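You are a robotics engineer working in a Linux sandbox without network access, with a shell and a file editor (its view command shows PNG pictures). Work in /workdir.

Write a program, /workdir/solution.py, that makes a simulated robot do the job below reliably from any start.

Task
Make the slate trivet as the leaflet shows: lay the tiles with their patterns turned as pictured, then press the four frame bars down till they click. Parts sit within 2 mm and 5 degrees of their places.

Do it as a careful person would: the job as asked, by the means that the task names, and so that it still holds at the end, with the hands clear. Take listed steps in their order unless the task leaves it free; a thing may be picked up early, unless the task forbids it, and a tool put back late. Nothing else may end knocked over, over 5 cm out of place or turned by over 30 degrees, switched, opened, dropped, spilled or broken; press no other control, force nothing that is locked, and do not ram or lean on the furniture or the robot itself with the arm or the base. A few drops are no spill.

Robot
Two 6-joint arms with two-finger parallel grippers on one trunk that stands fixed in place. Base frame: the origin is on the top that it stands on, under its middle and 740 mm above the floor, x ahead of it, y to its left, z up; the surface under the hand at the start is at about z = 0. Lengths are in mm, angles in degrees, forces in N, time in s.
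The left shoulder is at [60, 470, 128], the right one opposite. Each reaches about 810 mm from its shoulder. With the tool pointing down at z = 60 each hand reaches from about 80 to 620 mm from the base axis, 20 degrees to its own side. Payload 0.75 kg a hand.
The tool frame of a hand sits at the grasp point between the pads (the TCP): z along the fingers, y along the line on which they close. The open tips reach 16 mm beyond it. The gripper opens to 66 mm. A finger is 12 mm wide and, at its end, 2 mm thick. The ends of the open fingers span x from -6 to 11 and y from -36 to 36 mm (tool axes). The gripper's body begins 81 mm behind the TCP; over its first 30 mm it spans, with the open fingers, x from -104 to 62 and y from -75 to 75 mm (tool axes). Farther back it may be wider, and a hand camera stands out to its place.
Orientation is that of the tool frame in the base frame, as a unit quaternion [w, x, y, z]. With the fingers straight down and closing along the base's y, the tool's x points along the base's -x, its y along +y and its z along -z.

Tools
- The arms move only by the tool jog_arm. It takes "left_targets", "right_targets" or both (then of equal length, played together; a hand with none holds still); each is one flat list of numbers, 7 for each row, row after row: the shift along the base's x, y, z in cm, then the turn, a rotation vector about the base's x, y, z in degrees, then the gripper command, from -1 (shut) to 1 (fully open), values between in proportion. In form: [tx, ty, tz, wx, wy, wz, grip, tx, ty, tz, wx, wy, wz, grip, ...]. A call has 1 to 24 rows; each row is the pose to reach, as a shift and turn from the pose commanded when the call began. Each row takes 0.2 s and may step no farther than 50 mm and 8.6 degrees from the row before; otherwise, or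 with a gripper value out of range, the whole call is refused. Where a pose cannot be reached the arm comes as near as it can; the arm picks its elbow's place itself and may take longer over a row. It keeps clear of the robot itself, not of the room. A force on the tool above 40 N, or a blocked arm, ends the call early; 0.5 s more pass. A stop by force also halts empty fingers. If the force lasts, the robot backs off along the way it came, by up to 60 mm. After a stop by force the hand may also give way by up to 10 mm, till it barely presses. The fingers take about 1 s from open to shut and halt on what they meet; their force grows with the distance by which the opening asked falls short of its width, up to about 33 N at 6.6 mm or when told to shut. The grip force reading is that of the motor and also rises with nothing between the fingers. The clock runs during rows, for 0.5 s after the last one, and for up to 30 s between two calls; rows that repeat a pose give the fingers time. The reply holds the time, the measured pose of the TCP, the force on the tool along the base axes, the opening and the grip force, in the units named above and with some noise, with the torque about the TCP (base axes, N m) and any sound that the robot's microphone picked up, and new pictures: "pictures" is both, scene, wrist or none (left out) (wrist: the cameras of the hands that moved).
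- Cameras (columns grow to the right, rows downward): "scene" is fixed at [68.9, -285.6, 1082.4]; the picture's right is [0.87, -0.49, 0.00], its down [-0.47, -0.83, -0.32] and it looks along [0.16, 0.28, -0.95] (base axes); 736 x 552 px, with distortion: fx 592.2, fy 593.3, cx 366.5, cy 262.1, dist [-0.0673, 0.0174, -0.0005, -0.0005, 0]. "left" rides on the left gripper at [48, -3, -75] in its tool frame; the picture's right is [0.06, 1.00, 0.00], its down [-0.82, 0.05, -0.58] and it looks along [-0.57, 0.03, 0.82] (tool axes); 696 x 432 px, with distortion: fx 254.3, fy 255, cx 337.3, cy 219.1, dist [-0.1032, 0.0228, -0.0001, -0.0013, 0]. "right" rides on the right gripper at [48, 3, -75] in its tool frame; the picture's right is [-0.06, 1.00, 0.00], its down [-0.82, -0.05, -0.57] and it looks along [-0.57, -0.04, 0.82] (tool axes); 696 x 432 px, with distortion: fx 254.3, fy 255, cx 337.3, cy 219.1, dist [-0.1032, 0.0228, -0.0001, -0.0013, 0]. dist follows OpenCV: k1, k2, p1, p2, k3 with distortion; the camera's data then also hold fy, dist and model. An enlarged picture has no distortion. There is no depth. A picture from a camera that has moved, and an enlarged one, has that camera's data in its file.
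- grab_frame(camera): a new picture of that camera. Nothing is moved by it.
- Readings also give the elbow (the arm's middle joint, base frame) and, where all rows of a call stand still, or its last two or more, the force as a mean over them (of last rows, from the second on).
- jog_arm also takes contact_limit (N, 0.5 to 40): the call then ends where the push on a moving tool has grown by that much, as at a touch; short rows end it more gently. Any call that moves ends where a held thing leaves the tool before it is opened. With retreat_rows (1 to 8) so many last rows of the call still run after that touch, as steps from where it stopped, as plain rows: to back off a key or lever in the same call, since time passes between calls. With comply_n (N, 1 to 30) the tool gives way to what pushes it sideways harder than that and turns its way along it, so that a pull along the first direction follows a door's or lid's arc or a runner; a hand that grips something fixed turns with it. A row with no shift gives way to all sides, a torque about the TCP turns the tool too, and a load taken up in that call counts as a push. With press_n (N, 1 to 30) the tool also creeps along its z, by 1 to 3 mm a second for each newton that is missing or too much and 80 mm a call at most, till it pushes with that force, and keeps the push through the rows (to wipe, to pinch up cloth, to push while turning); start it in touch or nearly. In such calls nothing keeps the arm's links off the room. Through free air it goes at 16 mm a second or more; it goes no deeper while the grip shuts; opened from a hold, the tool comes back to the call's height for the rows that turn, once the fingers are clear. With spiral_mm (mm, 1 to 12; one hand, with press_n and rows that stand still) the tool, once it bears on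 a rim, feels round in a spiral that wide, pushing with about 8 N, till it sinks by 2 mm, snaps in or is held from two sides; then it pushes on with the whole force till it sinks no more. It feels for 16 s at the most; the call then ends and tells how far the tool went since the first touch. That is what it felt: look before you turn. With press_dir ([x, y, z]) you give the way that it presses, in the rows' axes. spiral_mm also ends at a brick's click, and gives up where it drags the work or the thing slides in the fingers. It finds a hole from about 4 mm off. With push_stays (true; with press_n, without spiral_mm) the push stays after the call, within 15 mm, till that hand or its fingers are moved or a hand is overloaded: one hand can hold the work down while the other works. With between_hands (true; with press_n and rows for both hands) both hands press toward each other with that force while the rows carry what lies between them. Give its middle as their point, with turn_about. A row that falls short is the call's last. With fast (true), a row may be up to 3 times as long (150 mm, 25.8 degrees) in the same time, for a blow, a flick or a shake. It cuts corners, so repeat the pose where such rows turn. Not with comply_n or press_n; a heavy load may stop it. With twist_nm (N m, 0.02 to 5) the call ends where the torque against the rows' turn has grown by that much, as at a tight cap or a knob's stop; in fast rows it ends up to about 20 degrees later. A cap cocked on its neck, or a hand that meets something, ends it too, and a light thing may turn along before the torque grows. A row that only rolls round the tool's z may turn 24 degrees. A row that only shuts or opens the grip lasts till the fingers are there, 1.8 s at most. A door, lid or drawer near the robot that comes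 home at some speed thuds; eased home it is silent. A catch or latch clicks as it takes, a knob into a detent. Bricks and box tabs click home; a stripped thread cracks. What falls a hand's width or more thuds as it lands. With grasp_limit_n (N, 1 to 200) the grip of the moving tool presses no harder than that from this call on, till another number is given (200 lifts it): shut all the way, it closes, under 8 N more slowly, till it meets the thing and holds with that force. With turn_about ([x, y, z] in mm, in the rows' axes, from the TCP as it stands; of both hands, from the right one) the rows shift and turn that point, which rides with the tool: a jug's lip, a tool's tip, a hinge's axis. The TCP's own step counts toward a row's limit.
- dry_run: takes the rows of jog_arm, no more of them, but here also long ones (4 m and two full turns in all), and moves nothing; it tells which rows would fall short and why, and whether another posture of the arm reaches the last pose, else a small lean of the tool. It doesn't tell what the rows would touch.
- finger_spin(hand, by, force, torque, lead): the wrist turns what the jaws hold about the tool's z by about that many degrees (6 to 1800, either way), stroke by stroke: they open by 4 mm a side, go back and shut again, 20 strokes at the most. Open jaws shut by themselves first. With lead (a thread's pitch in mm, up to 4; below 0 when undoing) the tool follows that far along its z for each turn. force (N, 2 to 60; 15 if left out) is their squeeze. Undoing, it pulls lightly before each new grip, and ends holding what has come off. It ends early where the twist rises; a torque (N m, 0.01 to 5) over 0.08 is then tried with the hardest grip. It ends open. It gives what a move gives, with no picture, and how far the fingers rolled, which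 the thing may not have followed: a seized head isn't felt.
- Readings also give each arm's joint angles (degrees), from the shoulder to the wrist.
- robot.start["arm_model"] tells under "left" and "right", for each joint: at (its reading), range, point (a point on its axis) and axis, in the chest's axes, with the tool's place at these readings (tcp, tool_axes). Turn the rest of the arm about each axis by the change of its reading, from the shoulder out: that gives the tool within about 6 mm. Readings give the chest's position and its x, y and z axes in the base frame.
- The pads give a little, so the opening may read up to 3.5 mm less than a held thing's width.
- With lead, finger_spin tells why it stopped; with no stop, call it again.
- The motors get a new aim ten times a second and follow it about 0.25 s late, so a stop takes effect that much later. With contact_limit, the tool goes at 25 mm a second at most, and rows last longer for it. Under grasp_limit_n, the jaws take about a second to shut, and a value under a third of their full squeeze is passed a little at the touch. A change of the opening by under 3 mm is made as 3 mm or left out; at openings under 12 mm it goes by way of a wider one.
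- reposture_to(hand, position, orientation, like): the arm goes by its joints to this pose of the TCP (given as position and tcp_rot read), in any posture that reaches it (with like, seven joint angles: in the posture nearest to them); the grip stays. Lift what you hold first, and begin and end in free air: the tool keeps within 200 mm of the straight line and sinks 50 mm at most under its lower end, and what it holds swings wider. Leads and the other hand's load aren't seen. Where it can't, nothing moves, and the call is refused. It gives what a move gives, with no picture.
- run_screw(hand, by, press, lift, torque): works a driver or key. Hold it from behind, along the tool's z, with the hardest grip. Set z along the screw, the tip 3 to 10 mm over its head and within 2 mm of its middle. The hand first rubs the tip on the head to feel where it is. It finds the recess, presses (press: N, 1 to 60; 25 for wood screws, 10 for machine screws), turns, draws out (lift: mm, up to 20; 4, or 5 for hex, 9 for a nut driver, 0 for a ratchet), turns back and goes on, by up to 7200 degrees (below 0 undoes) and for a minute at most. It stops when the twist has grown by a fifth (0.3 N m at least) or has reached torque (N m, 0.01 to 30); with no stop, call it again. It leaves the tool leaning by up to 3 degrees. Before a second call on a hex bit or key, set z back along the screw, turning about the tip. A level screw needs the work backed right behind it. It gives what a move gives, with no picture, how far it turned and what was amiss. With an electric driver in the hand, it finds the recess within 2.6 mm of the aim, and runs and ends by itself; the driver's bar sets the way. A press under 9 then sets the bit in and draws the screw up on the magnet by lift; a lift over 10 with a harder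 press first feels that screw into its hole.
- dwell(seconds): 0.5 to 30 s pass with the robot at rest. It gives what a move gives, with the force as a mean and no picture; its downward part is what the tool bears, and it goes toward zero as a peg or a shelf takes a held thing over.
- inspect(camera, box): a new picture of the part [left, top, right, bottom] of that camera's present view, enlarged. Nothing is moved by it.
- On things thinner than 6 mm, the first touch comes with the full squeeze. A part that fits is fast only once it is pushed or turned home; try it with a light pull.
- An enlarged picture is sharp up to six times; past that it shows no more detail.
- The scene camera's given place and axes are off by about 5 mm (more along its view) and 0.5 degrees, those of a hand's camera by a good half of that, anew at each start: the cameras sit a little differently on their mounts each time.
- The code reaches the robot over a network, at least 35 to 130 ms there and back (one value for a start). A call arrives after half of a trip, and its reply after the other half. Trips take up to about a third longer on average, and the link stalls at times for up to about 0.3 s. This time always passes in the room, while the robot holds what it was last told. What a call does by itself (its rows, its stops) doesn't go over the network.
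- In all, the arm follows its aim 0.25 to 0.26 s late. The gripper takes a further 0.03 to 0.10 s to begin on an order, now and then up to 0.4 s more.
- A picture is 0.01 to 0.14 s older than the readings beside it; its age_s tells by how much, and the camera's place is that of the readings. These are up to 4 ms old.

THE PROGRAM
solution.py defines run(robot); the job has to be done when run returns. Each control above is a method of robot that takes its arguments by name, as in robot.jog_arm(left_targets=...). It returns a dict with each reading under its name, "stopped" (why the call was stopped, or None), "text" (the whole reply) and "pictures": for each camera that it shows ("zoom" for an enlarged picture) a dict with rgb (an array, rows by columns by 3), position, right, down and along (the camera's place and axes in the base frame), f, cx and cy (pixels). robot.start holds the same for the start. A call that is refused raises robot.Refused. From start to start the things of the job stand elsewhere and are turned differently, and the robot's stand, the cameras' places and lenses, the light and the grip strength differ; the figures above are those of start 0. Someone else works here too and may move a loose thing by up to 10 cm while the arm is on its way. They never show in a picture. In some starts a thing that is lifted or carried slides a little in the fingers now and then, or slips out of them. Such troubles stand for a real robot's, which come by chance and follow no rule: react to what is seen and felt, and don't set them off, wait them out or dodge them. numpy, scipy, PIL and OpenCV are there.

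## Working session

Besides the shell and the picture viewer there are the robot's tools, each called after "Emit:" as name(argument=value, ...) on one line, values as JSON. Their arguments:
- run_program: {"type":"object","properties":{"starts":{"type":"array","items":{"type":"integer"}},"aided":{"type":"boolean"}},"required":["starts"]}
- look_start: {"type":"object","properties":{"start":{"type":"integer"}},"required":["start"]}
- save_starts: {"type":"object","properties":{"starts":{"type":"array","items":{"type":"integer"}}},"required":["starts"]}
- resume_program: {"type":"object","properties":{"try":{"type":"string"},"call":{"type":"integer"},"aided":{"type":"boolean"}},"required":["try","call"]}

Start 0 reads:
time_s: 0.0
left_position: [314.4, 161.1, 263.1]
left_tcp_rot: [-0.004, 0.003, 1.0, 0.005]
left_force: [0.5, -0.2, 0.1]
left_wrist_torque: [0.01, 0.02, -0.01]
left_grip_width: 66.0
left_grasp_force: 0.1
left_joint angles: [50.5, 9.2, 0.0, 71.6, 0.0, 100.0, 50.2]
left_elbow: [127.9, 387.9, 415.0]
right_position: [323.1, -141.4, 224.4]
right_tcp_rot: [-0.004, -0.003, 1.0, -0.006]
right_force: [-0.1, 0.4, 0.0]
right_wrist_torque: [0.03, 0.0, 0.01]
right_grip_width: 66.0
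right_grasp_force: 0.0
right_joint angles: [51.4, 12.8, 0.0, 74.0, 0.0, 94.1, 51.0]
right_elbow: [137.9, -373.0, 407.0]
chest position: [0.1, 0.0, 127.8]
chest axes: [[1.0, 0.0, 0.0], [0.0, 1.0, 0.0], [0.0, 0.0, 1.0]]
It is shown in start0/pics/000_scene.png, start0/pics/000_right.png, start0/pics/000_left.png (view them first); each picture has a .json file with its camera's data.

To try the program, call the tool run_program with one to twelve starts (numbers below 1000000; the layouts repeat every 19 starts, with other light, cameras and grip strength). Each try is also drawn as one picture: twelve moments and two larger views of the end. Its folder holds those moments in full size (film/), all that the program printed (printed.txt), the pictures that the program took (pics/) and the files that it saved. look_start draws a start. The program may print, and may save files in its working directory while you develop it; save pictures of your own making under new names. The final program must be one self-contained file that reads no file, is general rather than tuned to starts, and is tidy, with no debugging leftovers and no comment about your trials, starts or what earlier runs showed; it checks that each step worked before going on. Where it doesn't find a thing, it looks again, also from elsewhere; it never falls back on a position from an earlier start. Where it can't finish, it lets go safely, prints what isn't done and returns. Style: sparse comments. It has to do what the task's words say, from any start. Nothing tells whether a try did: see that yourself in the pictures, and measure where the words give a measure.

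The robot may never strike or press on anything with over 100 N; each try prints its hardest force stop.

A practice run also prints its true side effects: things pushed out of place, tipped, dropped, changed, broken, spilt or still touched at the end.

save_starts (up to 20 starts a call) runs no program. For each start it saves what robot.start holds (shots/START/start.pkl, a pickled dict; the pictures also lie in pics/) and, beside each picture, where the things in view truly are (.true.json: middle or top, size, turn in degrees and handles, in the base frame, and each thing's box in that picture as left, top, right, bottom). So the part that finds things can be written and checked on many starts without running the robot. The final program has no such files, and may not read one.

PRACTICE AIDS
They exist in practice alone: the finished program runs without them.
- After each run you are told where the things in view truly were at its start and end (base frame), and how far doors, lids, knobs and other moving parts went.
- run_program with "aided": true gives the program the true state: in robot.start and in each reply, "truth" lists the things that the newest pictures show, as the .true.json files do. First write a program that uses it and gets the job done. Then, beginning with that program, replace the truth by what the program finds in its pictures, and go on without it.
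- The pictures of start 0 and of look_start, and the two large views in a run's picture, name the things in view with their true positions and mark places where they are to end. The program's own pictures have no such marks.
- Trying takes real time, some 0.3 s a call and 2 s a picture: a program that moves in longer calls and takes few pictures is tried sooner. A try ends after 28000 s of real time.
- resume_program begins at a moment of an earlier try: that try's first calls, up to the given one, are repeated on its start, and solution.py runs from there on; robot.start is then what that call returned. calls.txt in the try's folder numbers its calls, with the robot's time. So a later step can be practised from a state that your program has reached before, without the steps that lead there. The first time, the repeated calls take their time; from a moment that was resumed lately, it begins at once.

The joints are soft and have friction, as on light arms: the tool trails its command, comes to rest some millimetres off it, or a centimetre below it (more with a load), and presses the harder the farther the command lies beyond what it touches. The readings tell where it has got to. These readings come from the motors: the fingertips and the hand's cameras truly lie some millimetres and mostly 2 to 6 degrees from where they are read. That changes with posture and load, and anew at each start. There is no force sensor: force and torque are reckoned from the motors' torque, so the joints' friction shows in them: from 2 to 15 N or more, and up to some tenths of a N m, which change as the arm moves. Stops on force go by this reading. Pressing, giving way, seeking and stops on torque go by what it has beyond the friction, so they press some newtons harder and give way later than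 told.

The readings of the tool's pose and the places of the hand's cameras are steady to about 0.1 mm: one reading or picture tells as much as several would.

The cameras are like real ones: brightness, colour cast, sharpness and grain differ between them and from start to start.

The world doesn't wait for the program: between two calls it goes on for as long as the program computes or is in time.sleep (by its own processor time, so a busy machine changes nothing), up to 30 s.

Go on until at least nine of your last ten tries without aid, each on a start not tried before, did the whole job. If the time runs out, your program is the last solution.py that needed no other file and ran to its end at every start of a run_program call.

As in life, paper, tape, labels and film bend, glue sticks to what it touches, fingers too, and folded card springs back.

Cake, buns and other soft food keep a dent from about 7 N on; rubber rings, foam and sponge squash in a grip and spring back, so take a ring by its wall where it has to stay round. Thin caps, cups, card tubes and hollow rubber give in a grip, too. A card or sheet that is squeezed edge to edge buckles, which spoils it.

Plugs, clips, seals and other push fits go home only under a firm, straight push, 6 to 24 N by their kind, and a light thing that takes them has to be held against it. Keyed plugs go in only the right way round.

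```bash
cd /workdir; ls -laR . | head -50; cat start0/pics/*.json; nproc; free -g; python3 -V
```

```text
.:
total 16
drwxr-xr-x  4 agent agent 4096 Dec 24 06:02 .
drwxr-xr-x 22 root  root  4096 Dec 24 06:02 ..
drwxr-xr-x  2 agent agent 4096 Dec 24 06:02 pics
drwxr-xr-x  3 agent agent 4096 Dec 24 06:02 start0

./pics:
total 8
drwxr-xr-x 2 agent agent 4096 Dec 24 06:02 .
drwxr-xr-x 4 agent agent 4096 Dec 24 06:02 ..

./start0:
total 12
drwxr-xr-x 3 agent agent 4096 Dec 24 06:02 .
drwxr-xr-x 4 agent agent 4096 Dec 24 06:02 ..
drwxr-xr-x 2 agent agent 4096 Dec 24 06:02 pics

./start0/pics:
total 1444
drwxr-xr-x 2 agent agent   4096 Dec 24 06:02 .
drwxr-xr-x 3 agent agent   4096 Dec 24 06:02 ..
-rw-r--r-- 1 agent agent    273 Jan  1  1970 000_left.json
-rw-r--r-- 1 agent agent 389287 Jan  1  1970 000_left.png
-rw-r--r-- 1 agent agent    277 Jan  1  1970 000_right.json
-rw-r--r-- 1 agent agent 468231 Jan  1  1970 000_right.png
-rw-r--r-- 1 agent agent    275 Jan  1  1970 000_scene.json
-rw-r--r-- 1 agent agent 590926 Jan  1  1970 000_scene.png
{"position": [266.4, 158.1, 339.2], "right": [-0.057, 0.9983, 0.0117], "down": [0.8217, 0.0402, 0.5685], "along": [0.5671, 0.042, -0.8225], "f": 254.3, "cx": 337.3, "cy": 219.1, "fy": 255.0, "dist": [-0.1032, 0.0228, -0.0001, -0.0013, 0], "model": "radial", "age_s": 0.039}{"position": [276.3, -138.6, 300.1], "right": [0.0532, 0.9985, -0.0124], "down": [0.8224, -0.0367, 0.5678], "along": [0.5665, -0.0404, -0.823], "f": 254.3, "cx": 337.3, "cy": 219.1, "fy": 255.0, "dist": [-0.1032, 0.0228, -0.0001, -0.0013, 0], "model": "radial", "age_s": 0.021}{"position": [68.9, -285.6, 1082.4], "right": [0.8711, -0.4911, 0.0], "down": [-0.4659, -0.8265, -0.316], "along": [0.1552, 0.2753, -0.9488], "f": 592.2, "cx": 366.5, "cy": 262.1, "fy": 593.3, "dist":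 [-0.0673, 0.0174, -0.0005, -0.0005, 0], "model": "radial", "age_s": 0.061}2
               total        used        free      shared  buff/cache   available
Mem:               3           0           3           0           0           3
Swap:              0           0           0
Python 3.13.15
```

View /workdir/start0/pics/000_scene.png

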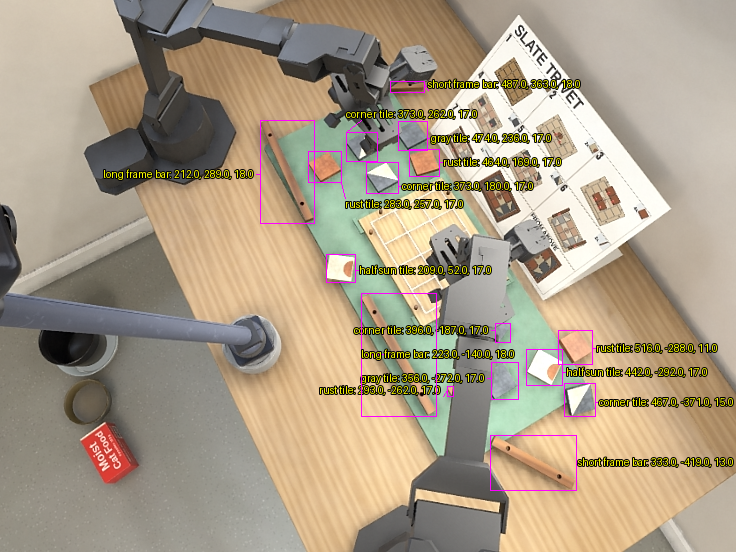

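View /workdir/start0/pics/000_right.png

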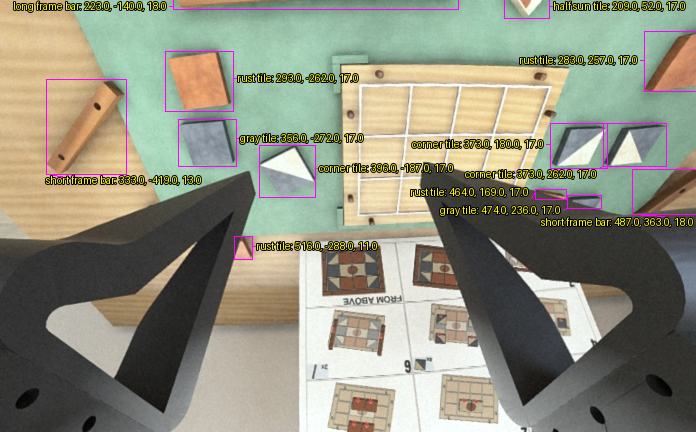

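View /workdir/start0/pics/000_left.png

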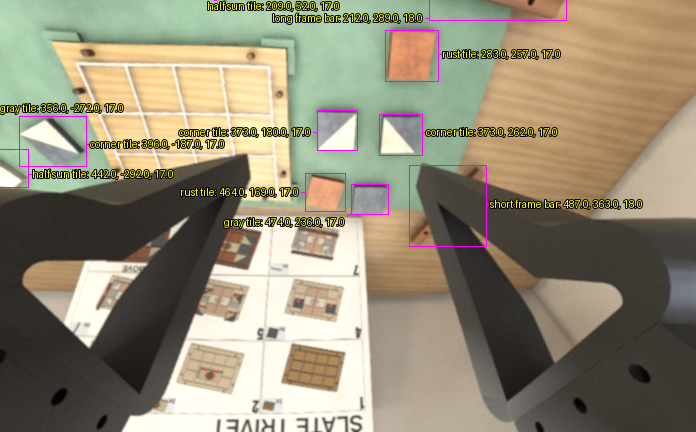

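Emit:
save_starts(starts=[0,1,2,3,4,5,6,7,8,9,10,11,12,13,14,15,16,17,18])

```text
shots/0: start.pkl, pics/000_scene.true.json, pics/000_right.true.json, pics/000_left.true.json
shots/1: start.pkl, pics/000_scene.true.json, pics/000_right.true.json, pics/000_left.true.json
shots/2: start.pkl, pics/000_scene.true.json, pics/000_right.true.json, pics/000_left.true.json
shots/3: start.pkl, pics/000_scene.true.json, pics/000_right.true.json, pics/000_left.true.json
shots/4: start.pkl, pics/000_scene.true.json, pics/000_right.true.json, pics/000_left.true.json
shots/5: start.pkl, pics/000_scene.true.json, pics/000_right.true.json, pics/000_left.true.json
shots/6: start.pkl, pics/000_scene.true.json, pics/000_right.true.json, pics/000_left.true.json
shots/7: start.pkl, pics/000_scene.true.json, pics/000_right.true.json, pics/000_left.true.json
shots/8: start.pkl, pics/000_scene.true.json, pics/000_right.true.json, pics/000_left.true.json
shots/9: start.pkl, pics/000_scene.true.json, pics/000_right.true.json, pics/000_left.true.json
shots/10: start.pkl, pics/000_scene.true.json, pics/000_right.true.json, pics/000_left.true.json
shots/11: start.pkl, pics/000_scene.true.json, pics/000_right.true.json, pics/000_left.true.json
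shots/12: start.pkl, pics/000_scene.true.json, pics/000_right.true.json, pics/000_left.true.json
shots/13: start.pkl, pics/000_scene.true.json, pics/000_right.true.json, pics/000_left.true.json
shots/14: start.pkl, pics/000_scene.true.json, pics/000_right.true.json, pics/000_left.true.json
shots/15: start.pkl, pics/000_scene.true.json, pics/000_right.true.json, pics/000_left.true.json
shots/16: start.pkl, pics/000_scene.true.json, pics/000_right.true.json, pics/000_left.true.json
shots/17: start.pkl, pics/000_scene.true.json, pics/000_right.true.json, pics/000_left.true.json
shots/18: start.pkl, pics/000_scene.true.json, pics/000_right.true.json, pics/000_left.true.json
```

```bash
cd /workdir; ls shots/0 shots/0/pics; cat shots/0/pics/000_scene.true.json; python3 -c "
import pickle
s=pickle.load(open('shots/0/start.pkl','rb'))
for k,v in s.items():
    if k=='pictures':
        for c,p in v.items(): print(c,{a:(b.shape if hasattr(b,'shape') and b.size>20 else b) for a,b in p.items()})
    else: print(k,repr(v))
"; pip list 2>/dev/null
```

```text
shots/0:
pics
start.pkl

shots/0/pics:
000_left.json
000_left.png
000_left.true.json
000_right.json
000_right.png
000_right.true.json
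000_scene.json
000_scene.png
000_scene.true.json
{"time_s": 0.0, "things": [{"name": "corner tile", "centre": [373.0, 180.0, 17.0], "size": [48.0, 48.0, 10.0], "yaw": 2.0, "tilt": 0, "foot_top_z": [12.0, 22.0], "box": [366, 162, 398, 193]}, {"name": "rust tile", "centre": [283.0, 257.0, 17.0], "size": [48.0, 48.0, 10.0], "yaw": -176.0, "tilt": 0, "foot_top_z": [12.0, 22.0], "box": [308, 151, 341, 182]}, {"name": "rust tile", "centre": [293.0, -262.0, 17.0], "size": [48.0, 48.0, 10.0], "yaw": -88.0, "tilt": 0, "foot_top_z": [12.0, 22.0], "box": [447, 386, 453, 396]}, {"name": "corner tile", "centre": [396.0, -187.0, 17.0], "size": [48.0, 48.0, 10.0], "yaw": 114.0, "tilt": 0, "foot_top_z": [12.0, 22.0], "box": [495, 323, 510, 342]}, {"name": "gray tile", "centre": [474.0, 236.0, 17.0], "size": [48.0, 48.0, 10.0], "yaw": 91.0, "tilt": 0, "foot_top_z": [12.0, 22.0], "box": [398, 121, 427, 150]}, {"name": "half sun tile", "centre": [442.0, -292.0, 17.0], "size": [48.0, 48.0, 10.0], "yaw": -60.0, "tilt": 0, "foot_top_z": [12.0, 22.0], "box": [526, 349, 562, 385]}, {"name": "half sun tile", "centre": [209.0, 52.0, 17.0], "size": [48.0, 48.0, 10.0], "yaw": -37.0, "tilt": 0, "foot_top_z": [12.0, 22.0], "box": [326, 254, 355, 282]}, {"name": "gray tile", "centre": [356.0, -272.0, 17.0], "size": [48.0, 48.0, 10.0], "yaw": -90.0, "tilt": 0, "foot_top_z": [12.0, 22.0], "box": [491, 362, 518, 399]}, {"name": "corner tile", "centre": [467.0, -371.0, 15.0], "size": [48.0, 48.0, 10.0], "yaw": 74.0, "tilt": 21, "foot_top_z": [0.0, 30.0], "box": [564, 383, 595, 416]}, {"name": "rust tile", "centre": [464.0, 169.0, 17.0], "size": [48.0, 48.0, 10.0], "yaw": 79.0, "tilt": 0, "foot_top_z": [12.0, 22.0], "box": [409, 149, 439, 176]}, {"name": "rust tile", "centre": [516.0, -288.0, 11.0], "size":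 [48.0, 48.0, 10.0], "yaw": -1.0, "tilt": 16, "foot_top_z": [0.0, 23.0], "box": [558, 330, 592, 364]}, {"name": "corner tile", "centre": [373.0, 262.0, 17.0], "size": [48.0, 48.0, 10.0], "yaw": -86.0, "tilt": 0, "foot_top_z": [12.0, 22.0], "box": [346, 132, 377, 161]}, {"name": "long frame bar", "centre": [212.0, 289.0, 18.0], "size": [243.0, 17.0, 12.0], "yaw": -94.0, "tilt": 0, "foot_top_z": [12.0, 24.0], "box": [260, 120, 314, 223]}, {"name": "long frame bar", "centre": [223.0, -140.0, 18.0], "size": [243.0, 17.0, 12.0], "yaw": -90.0, "tilt": 0, "foot_top_z": [12.0, 24.0], "box": [361, 293, 436, 416]}, {"name": "short frame bar", "centre": [487.0, 363.0, 18.0], "size": [17.0, 157.0, 12.0], "yaw": -116.0, "tilt": 0, "foot_top_z": [12.0, 24.0], "box": [390, 81, 424, 92]}, {"name": "short frame bar", "centre": [333.0, -419.0, 13.0], "size": [17.0, 157.0, 12.0], "yaw": 32.0, "tilt": 6, "foot_top_z": [0.0, 26.0], "box": [490, 435, 576, 490]}]}stopped None
text 'time_s: 0.0\nleft_position: [314.4, 161.1, 263.1]\nleft_tcp_rot: [-0.004, 0.003, 1.0, 0.005]\nleft_force: [0.5, -0.2, 0.1]\nleft_wrist_torque: [0.01, 0.02, -0.01]\nleft_grip_width: 66.0\nleft_grasp_force: 0.1\nleft_joint angles: [50.5, 9.2, 0.0, 71.6, 0.0, 100.0, 50.2]\nleft_elbow: [127.9, 387.9, 415.0]\nright_position: [323.1, -141.4, 224.4]\nright_tcp_rot: [-0.004, -0.003, 1.0, -0.006]\nright_force: [-0.1, 0.4, 0.0]\nright_wrist_torque: [0.03, 0.0, 0.01]\nright_grip_width: 66.0\nright_grasp_force: 0.0\nright_joint angles: [51.4, 12.8, 0.0, 74.0, 0.0, 94.1, 51.0]\nright_elbow: [137.9, -373.0, 407.0]\nchest position: [0.1, 0.0, 127.8]\nchest axes: [[1.0, 0.0, 0.0], [0.0, 1.0, 0.0], [0.0, 0.0, 1.0]]'
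time_s 0.0
left_position [314.4, 161.1, 263.1]
left_tcp_rot [-0.004, 0.003, 1.0, 0.005]
left_force [0.5, -0.2, 0.1]
left_wrist_torque [0.01, 0.02, -0.01]
left_grip_width 66.0
left_grasp_force 0.1
left_joint angles [50.5, 9.2, 0.0, 71.6, 0.0, 100.0, 50.2]
left_elbow [127.9, 387.9, 415.0]
right_position [323.1, -141.4, 224.4]
right_tcp_rot [-0.004, -0.003, 1.0, -0.006]
right_force [-0.1, 0.4, 0.0]
right_wrist_torque [0.03, 0.0, 0.01]
right_grip_width 66.0
right_grasp_force 0.0
right_joint angles [51.4, 12.8, 0.0, 74.0, 0.0, 94.1, 51.0]
right_elbow [137.9, -373.0, 407.0]
chest position [0.1, 0.0, 127.8]
chest axes [[1.0, 0.0, 0.0], [0.0, 1.0, 0.0], [0.0, 0.0, 1.0]]
scene {'position': array([  68.9, -285.6, 1082.4]), 'right': array([ 0.8711, -0.4911,  0.    ]), 'down': array([-0.4659, -0.8265, -0.316 ]), 'along': array([ 0.1552,  0.2753, -0.9488]), 'f': 592.2, 'cx': 366.5, 'cy': 262.1, 'fy': 593.3, 'dist': array([-0.0673,  0.0174, -0.0005, -0.0005,  0.    ]), 'model': 'radial', 'age_s': 0.061, 'rgb': (552, 736, 3)}
right {'position': array([ 276.3, -138.6,  300.1]), 'right': array([ 0.0532,  0.9985, -0.0124]), 'down': array([ 0.8224, -0.0367,  0.5678]), 'along': array([ 0.5665, -0.0404, -0.823 ]), 'f': 254.3, 'cx': 337.3, 'cy': 219.1, 'fy': 255.0, 'dist': array([-1.032e-01,  2.280e-02, -1.000e-04, -1.300e-03,  0.000e+00]), 'model': 'radial', 'age_s': 0.021, 'rgb': (432, 696, 3)}
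left {'position': array([266.4, 158.1, 339.2]), 'right': array([-0.057 ,  0.9983,  0.0117]), 'down': array([0.8217, 0.0402, 0.5685]), 'along': array([ 0.5671,  0.042 , -0.8225]), 'f': 254.3, 'cx': 337.3, 'cy': 219.1, 'fy': 255.0, 'dist': array([-1.032e-01,  2.280e-02, -1.000e-04, -1.300e-03,  0.000e+00]), 'model': 'radial', 'age_s': 0.039, 'rgb': (432, 696, 3)}
arm_model {'left': {'at': [50.55, 9.21, 0.0, 71.56, 0.01, 100.04, 50.23], 'range': [[-175.0, 175.0], [-104.0, 70.0], [0.0, 0.0], [2.0, 178.0], [-175.0, 175.0], [-105.0, 126.0], [-175.0, 175.0]], 'point': [[60.0, 470.0, -48.0], [60.0, 470.0, 0.0], [60.0, 470.0, 0.0], [127.9, 387.6, 286.6], [253.3, 235.1, 318.8], [316.0, 158.9, 334.8], [315.1, 160.0, 230.1]], 'axis': [[0.0, 0.0, -1.0], [0.7722, 0.6354, 0.0], [0.0, 0.0, 0.0], [0.7722, 0.6354, 0.0], [-0.6272, 0.7621, -0.1605], [0.7722, 0.6354, -0.0001], [0.009, -0.0107, 0.9999]], 'slides': [False, False, False, False, False, False, False], 'tcp': [314.3, 161.0, 135.1], 'tool_axes': [[-1.0, 0.0048, 0.0082], [0.0049, 0.9999, 0.0107], [-0.0082, 0.0107, -0.9999]]}, 'right': {'at': [51.35, 12.81, 0.0, 73.98, -0.01, 94.13, 51.04], 'range': [[-175.0, 175.0], [-104.0, 70.0], [0.0, 0.0], [2.0, 178.0], [-175.0, 175.0], [-105.0, 126.0], [-175.0, 175.0]], 'point': [[60.0, -470.0, -48.0], [60.0, -470.0, 0.0], [60.0, -470.0, 0.0], [137.8, -372.7, 279.4], [262.5, -216.7, 290.6], [324.9, -138.8, 296.2], [323.8, -140.1, 191.4]], 'axis': [[0.0, 0.0, 1.0], [-0.781, 0.6245, 0.0], [0.0, 0.0, 0.0], [-0.781, 0.6245, 0.0], [0.6235, 0.7798, 0.056], [-0.781, 0.6245, -0.0002], [-0.0098, -0.0127, -0.9999]], 'slides': [False, False, False, False, False, False, False], 'tcp': [323.0, -141.3, 96.4], 'tool_axes': [[-0.9999, -0.0046, 0.0091], [-0.0047, 0.9999, -0.0126], [-0.009, -0.0126, -0.9999]]}}
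```

Emit:
look_start(start=1)

```text
time_s: 0.0
left_position: [309.7, 169.9, 246.2]
left_tcp_rot: [-0.003, 0.001, 1.0, 0.005]
left_force: [-0.2, -0.1, -0.1]
left_wrist_torque: [0.0, 0.07, -0.03]
left_grip_width: 65.9
left_grasp_force: 0.1
left_joint angles: [50.2, 6.8, 0.0, 78.1, 0.0, 96.0, 50.0]
left_elbow: [120.2, 396.8, 419.1]
right_position: [336.1, -105.5, 223.6]
right_tcp_rot: [-0.005, -0.003, 1.0, -0.006]
right_force: [0.0, 0.3, 0.6]
right_wrist_torque: [0.01, 0.0, 0.02]
right_grip_width: 65.9
right_grasp_force: 0.1
right_joint angles: [52.8, 20.9, 0.0, 62.1, 0.1, 97.9, 52.5]
right_elbow: [159.0, -340.0, 387.0]
chest position: [-0.1, -0.1, 128.0]
chest axes: [[1.0, 0.0004, 0.0], [-0.0004, 1.0, 0.0], [0.0, 0.0, 1.0]]
pictures: runs/002_start1/pics/000_scene.png, runs/002_start1/pics/000_right.png, runs/002_start1/pics/000_left.png
```

```bash
cd /workdir; mkdir -p tmp; python3 -c "
from PIL import Image
for k,ids in enumerate([(0,1,2,3),(4,5,6,7),(8,9,10,11),(12,13,14,15),(16,17,18)]):
    im=Image.new('RGB',(736*2,552*2))
    for n,i in enumerate(ids):
        im.paste(Image.open(f'shots/{i}/pics/000_scene.png'),((n%2)*736,(n//2)*552))
    im.save(f'tmp/m{k}.png')
"; python3 -c "import cv2,scipy,numpy,PIL;print(cv2.__version__,scipy.__version__,numpy.__version__,PIL.__version__)"; python3 -c "import torch"; python3 -c "import matplotlib";python3 -c "import sklearn"; python3 -c "import mujoco"; which gcc g++
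```

```text
4.12.0 1.16.1 2.3.5 12.3.0Traceback (most recent call last):
  File "<string>", line 1, in <module>
    import torch
ModuleNotFoundError: No module named 'torch'
Traceback (most recent call last):
  File "<string>", line 1, in <module>
    import matplotlib
ModuleNotFoundError: No module named 'matplotlib'
Traceback (most recent call last):
  File "<string>", line 1, in <module>
    import sklearn
ModuleNotFoundError: No module named 'sklearn'
which: no gcc in (/usr/local/sbin:/usr/local/bin:/usr/sbin:/usr/bin:/sbin:/bin)
which: no g++ in (/usr/local/sbin:/usr/local/bin:/usr/sbin:/usr/bin:/sbin:/bin)
```

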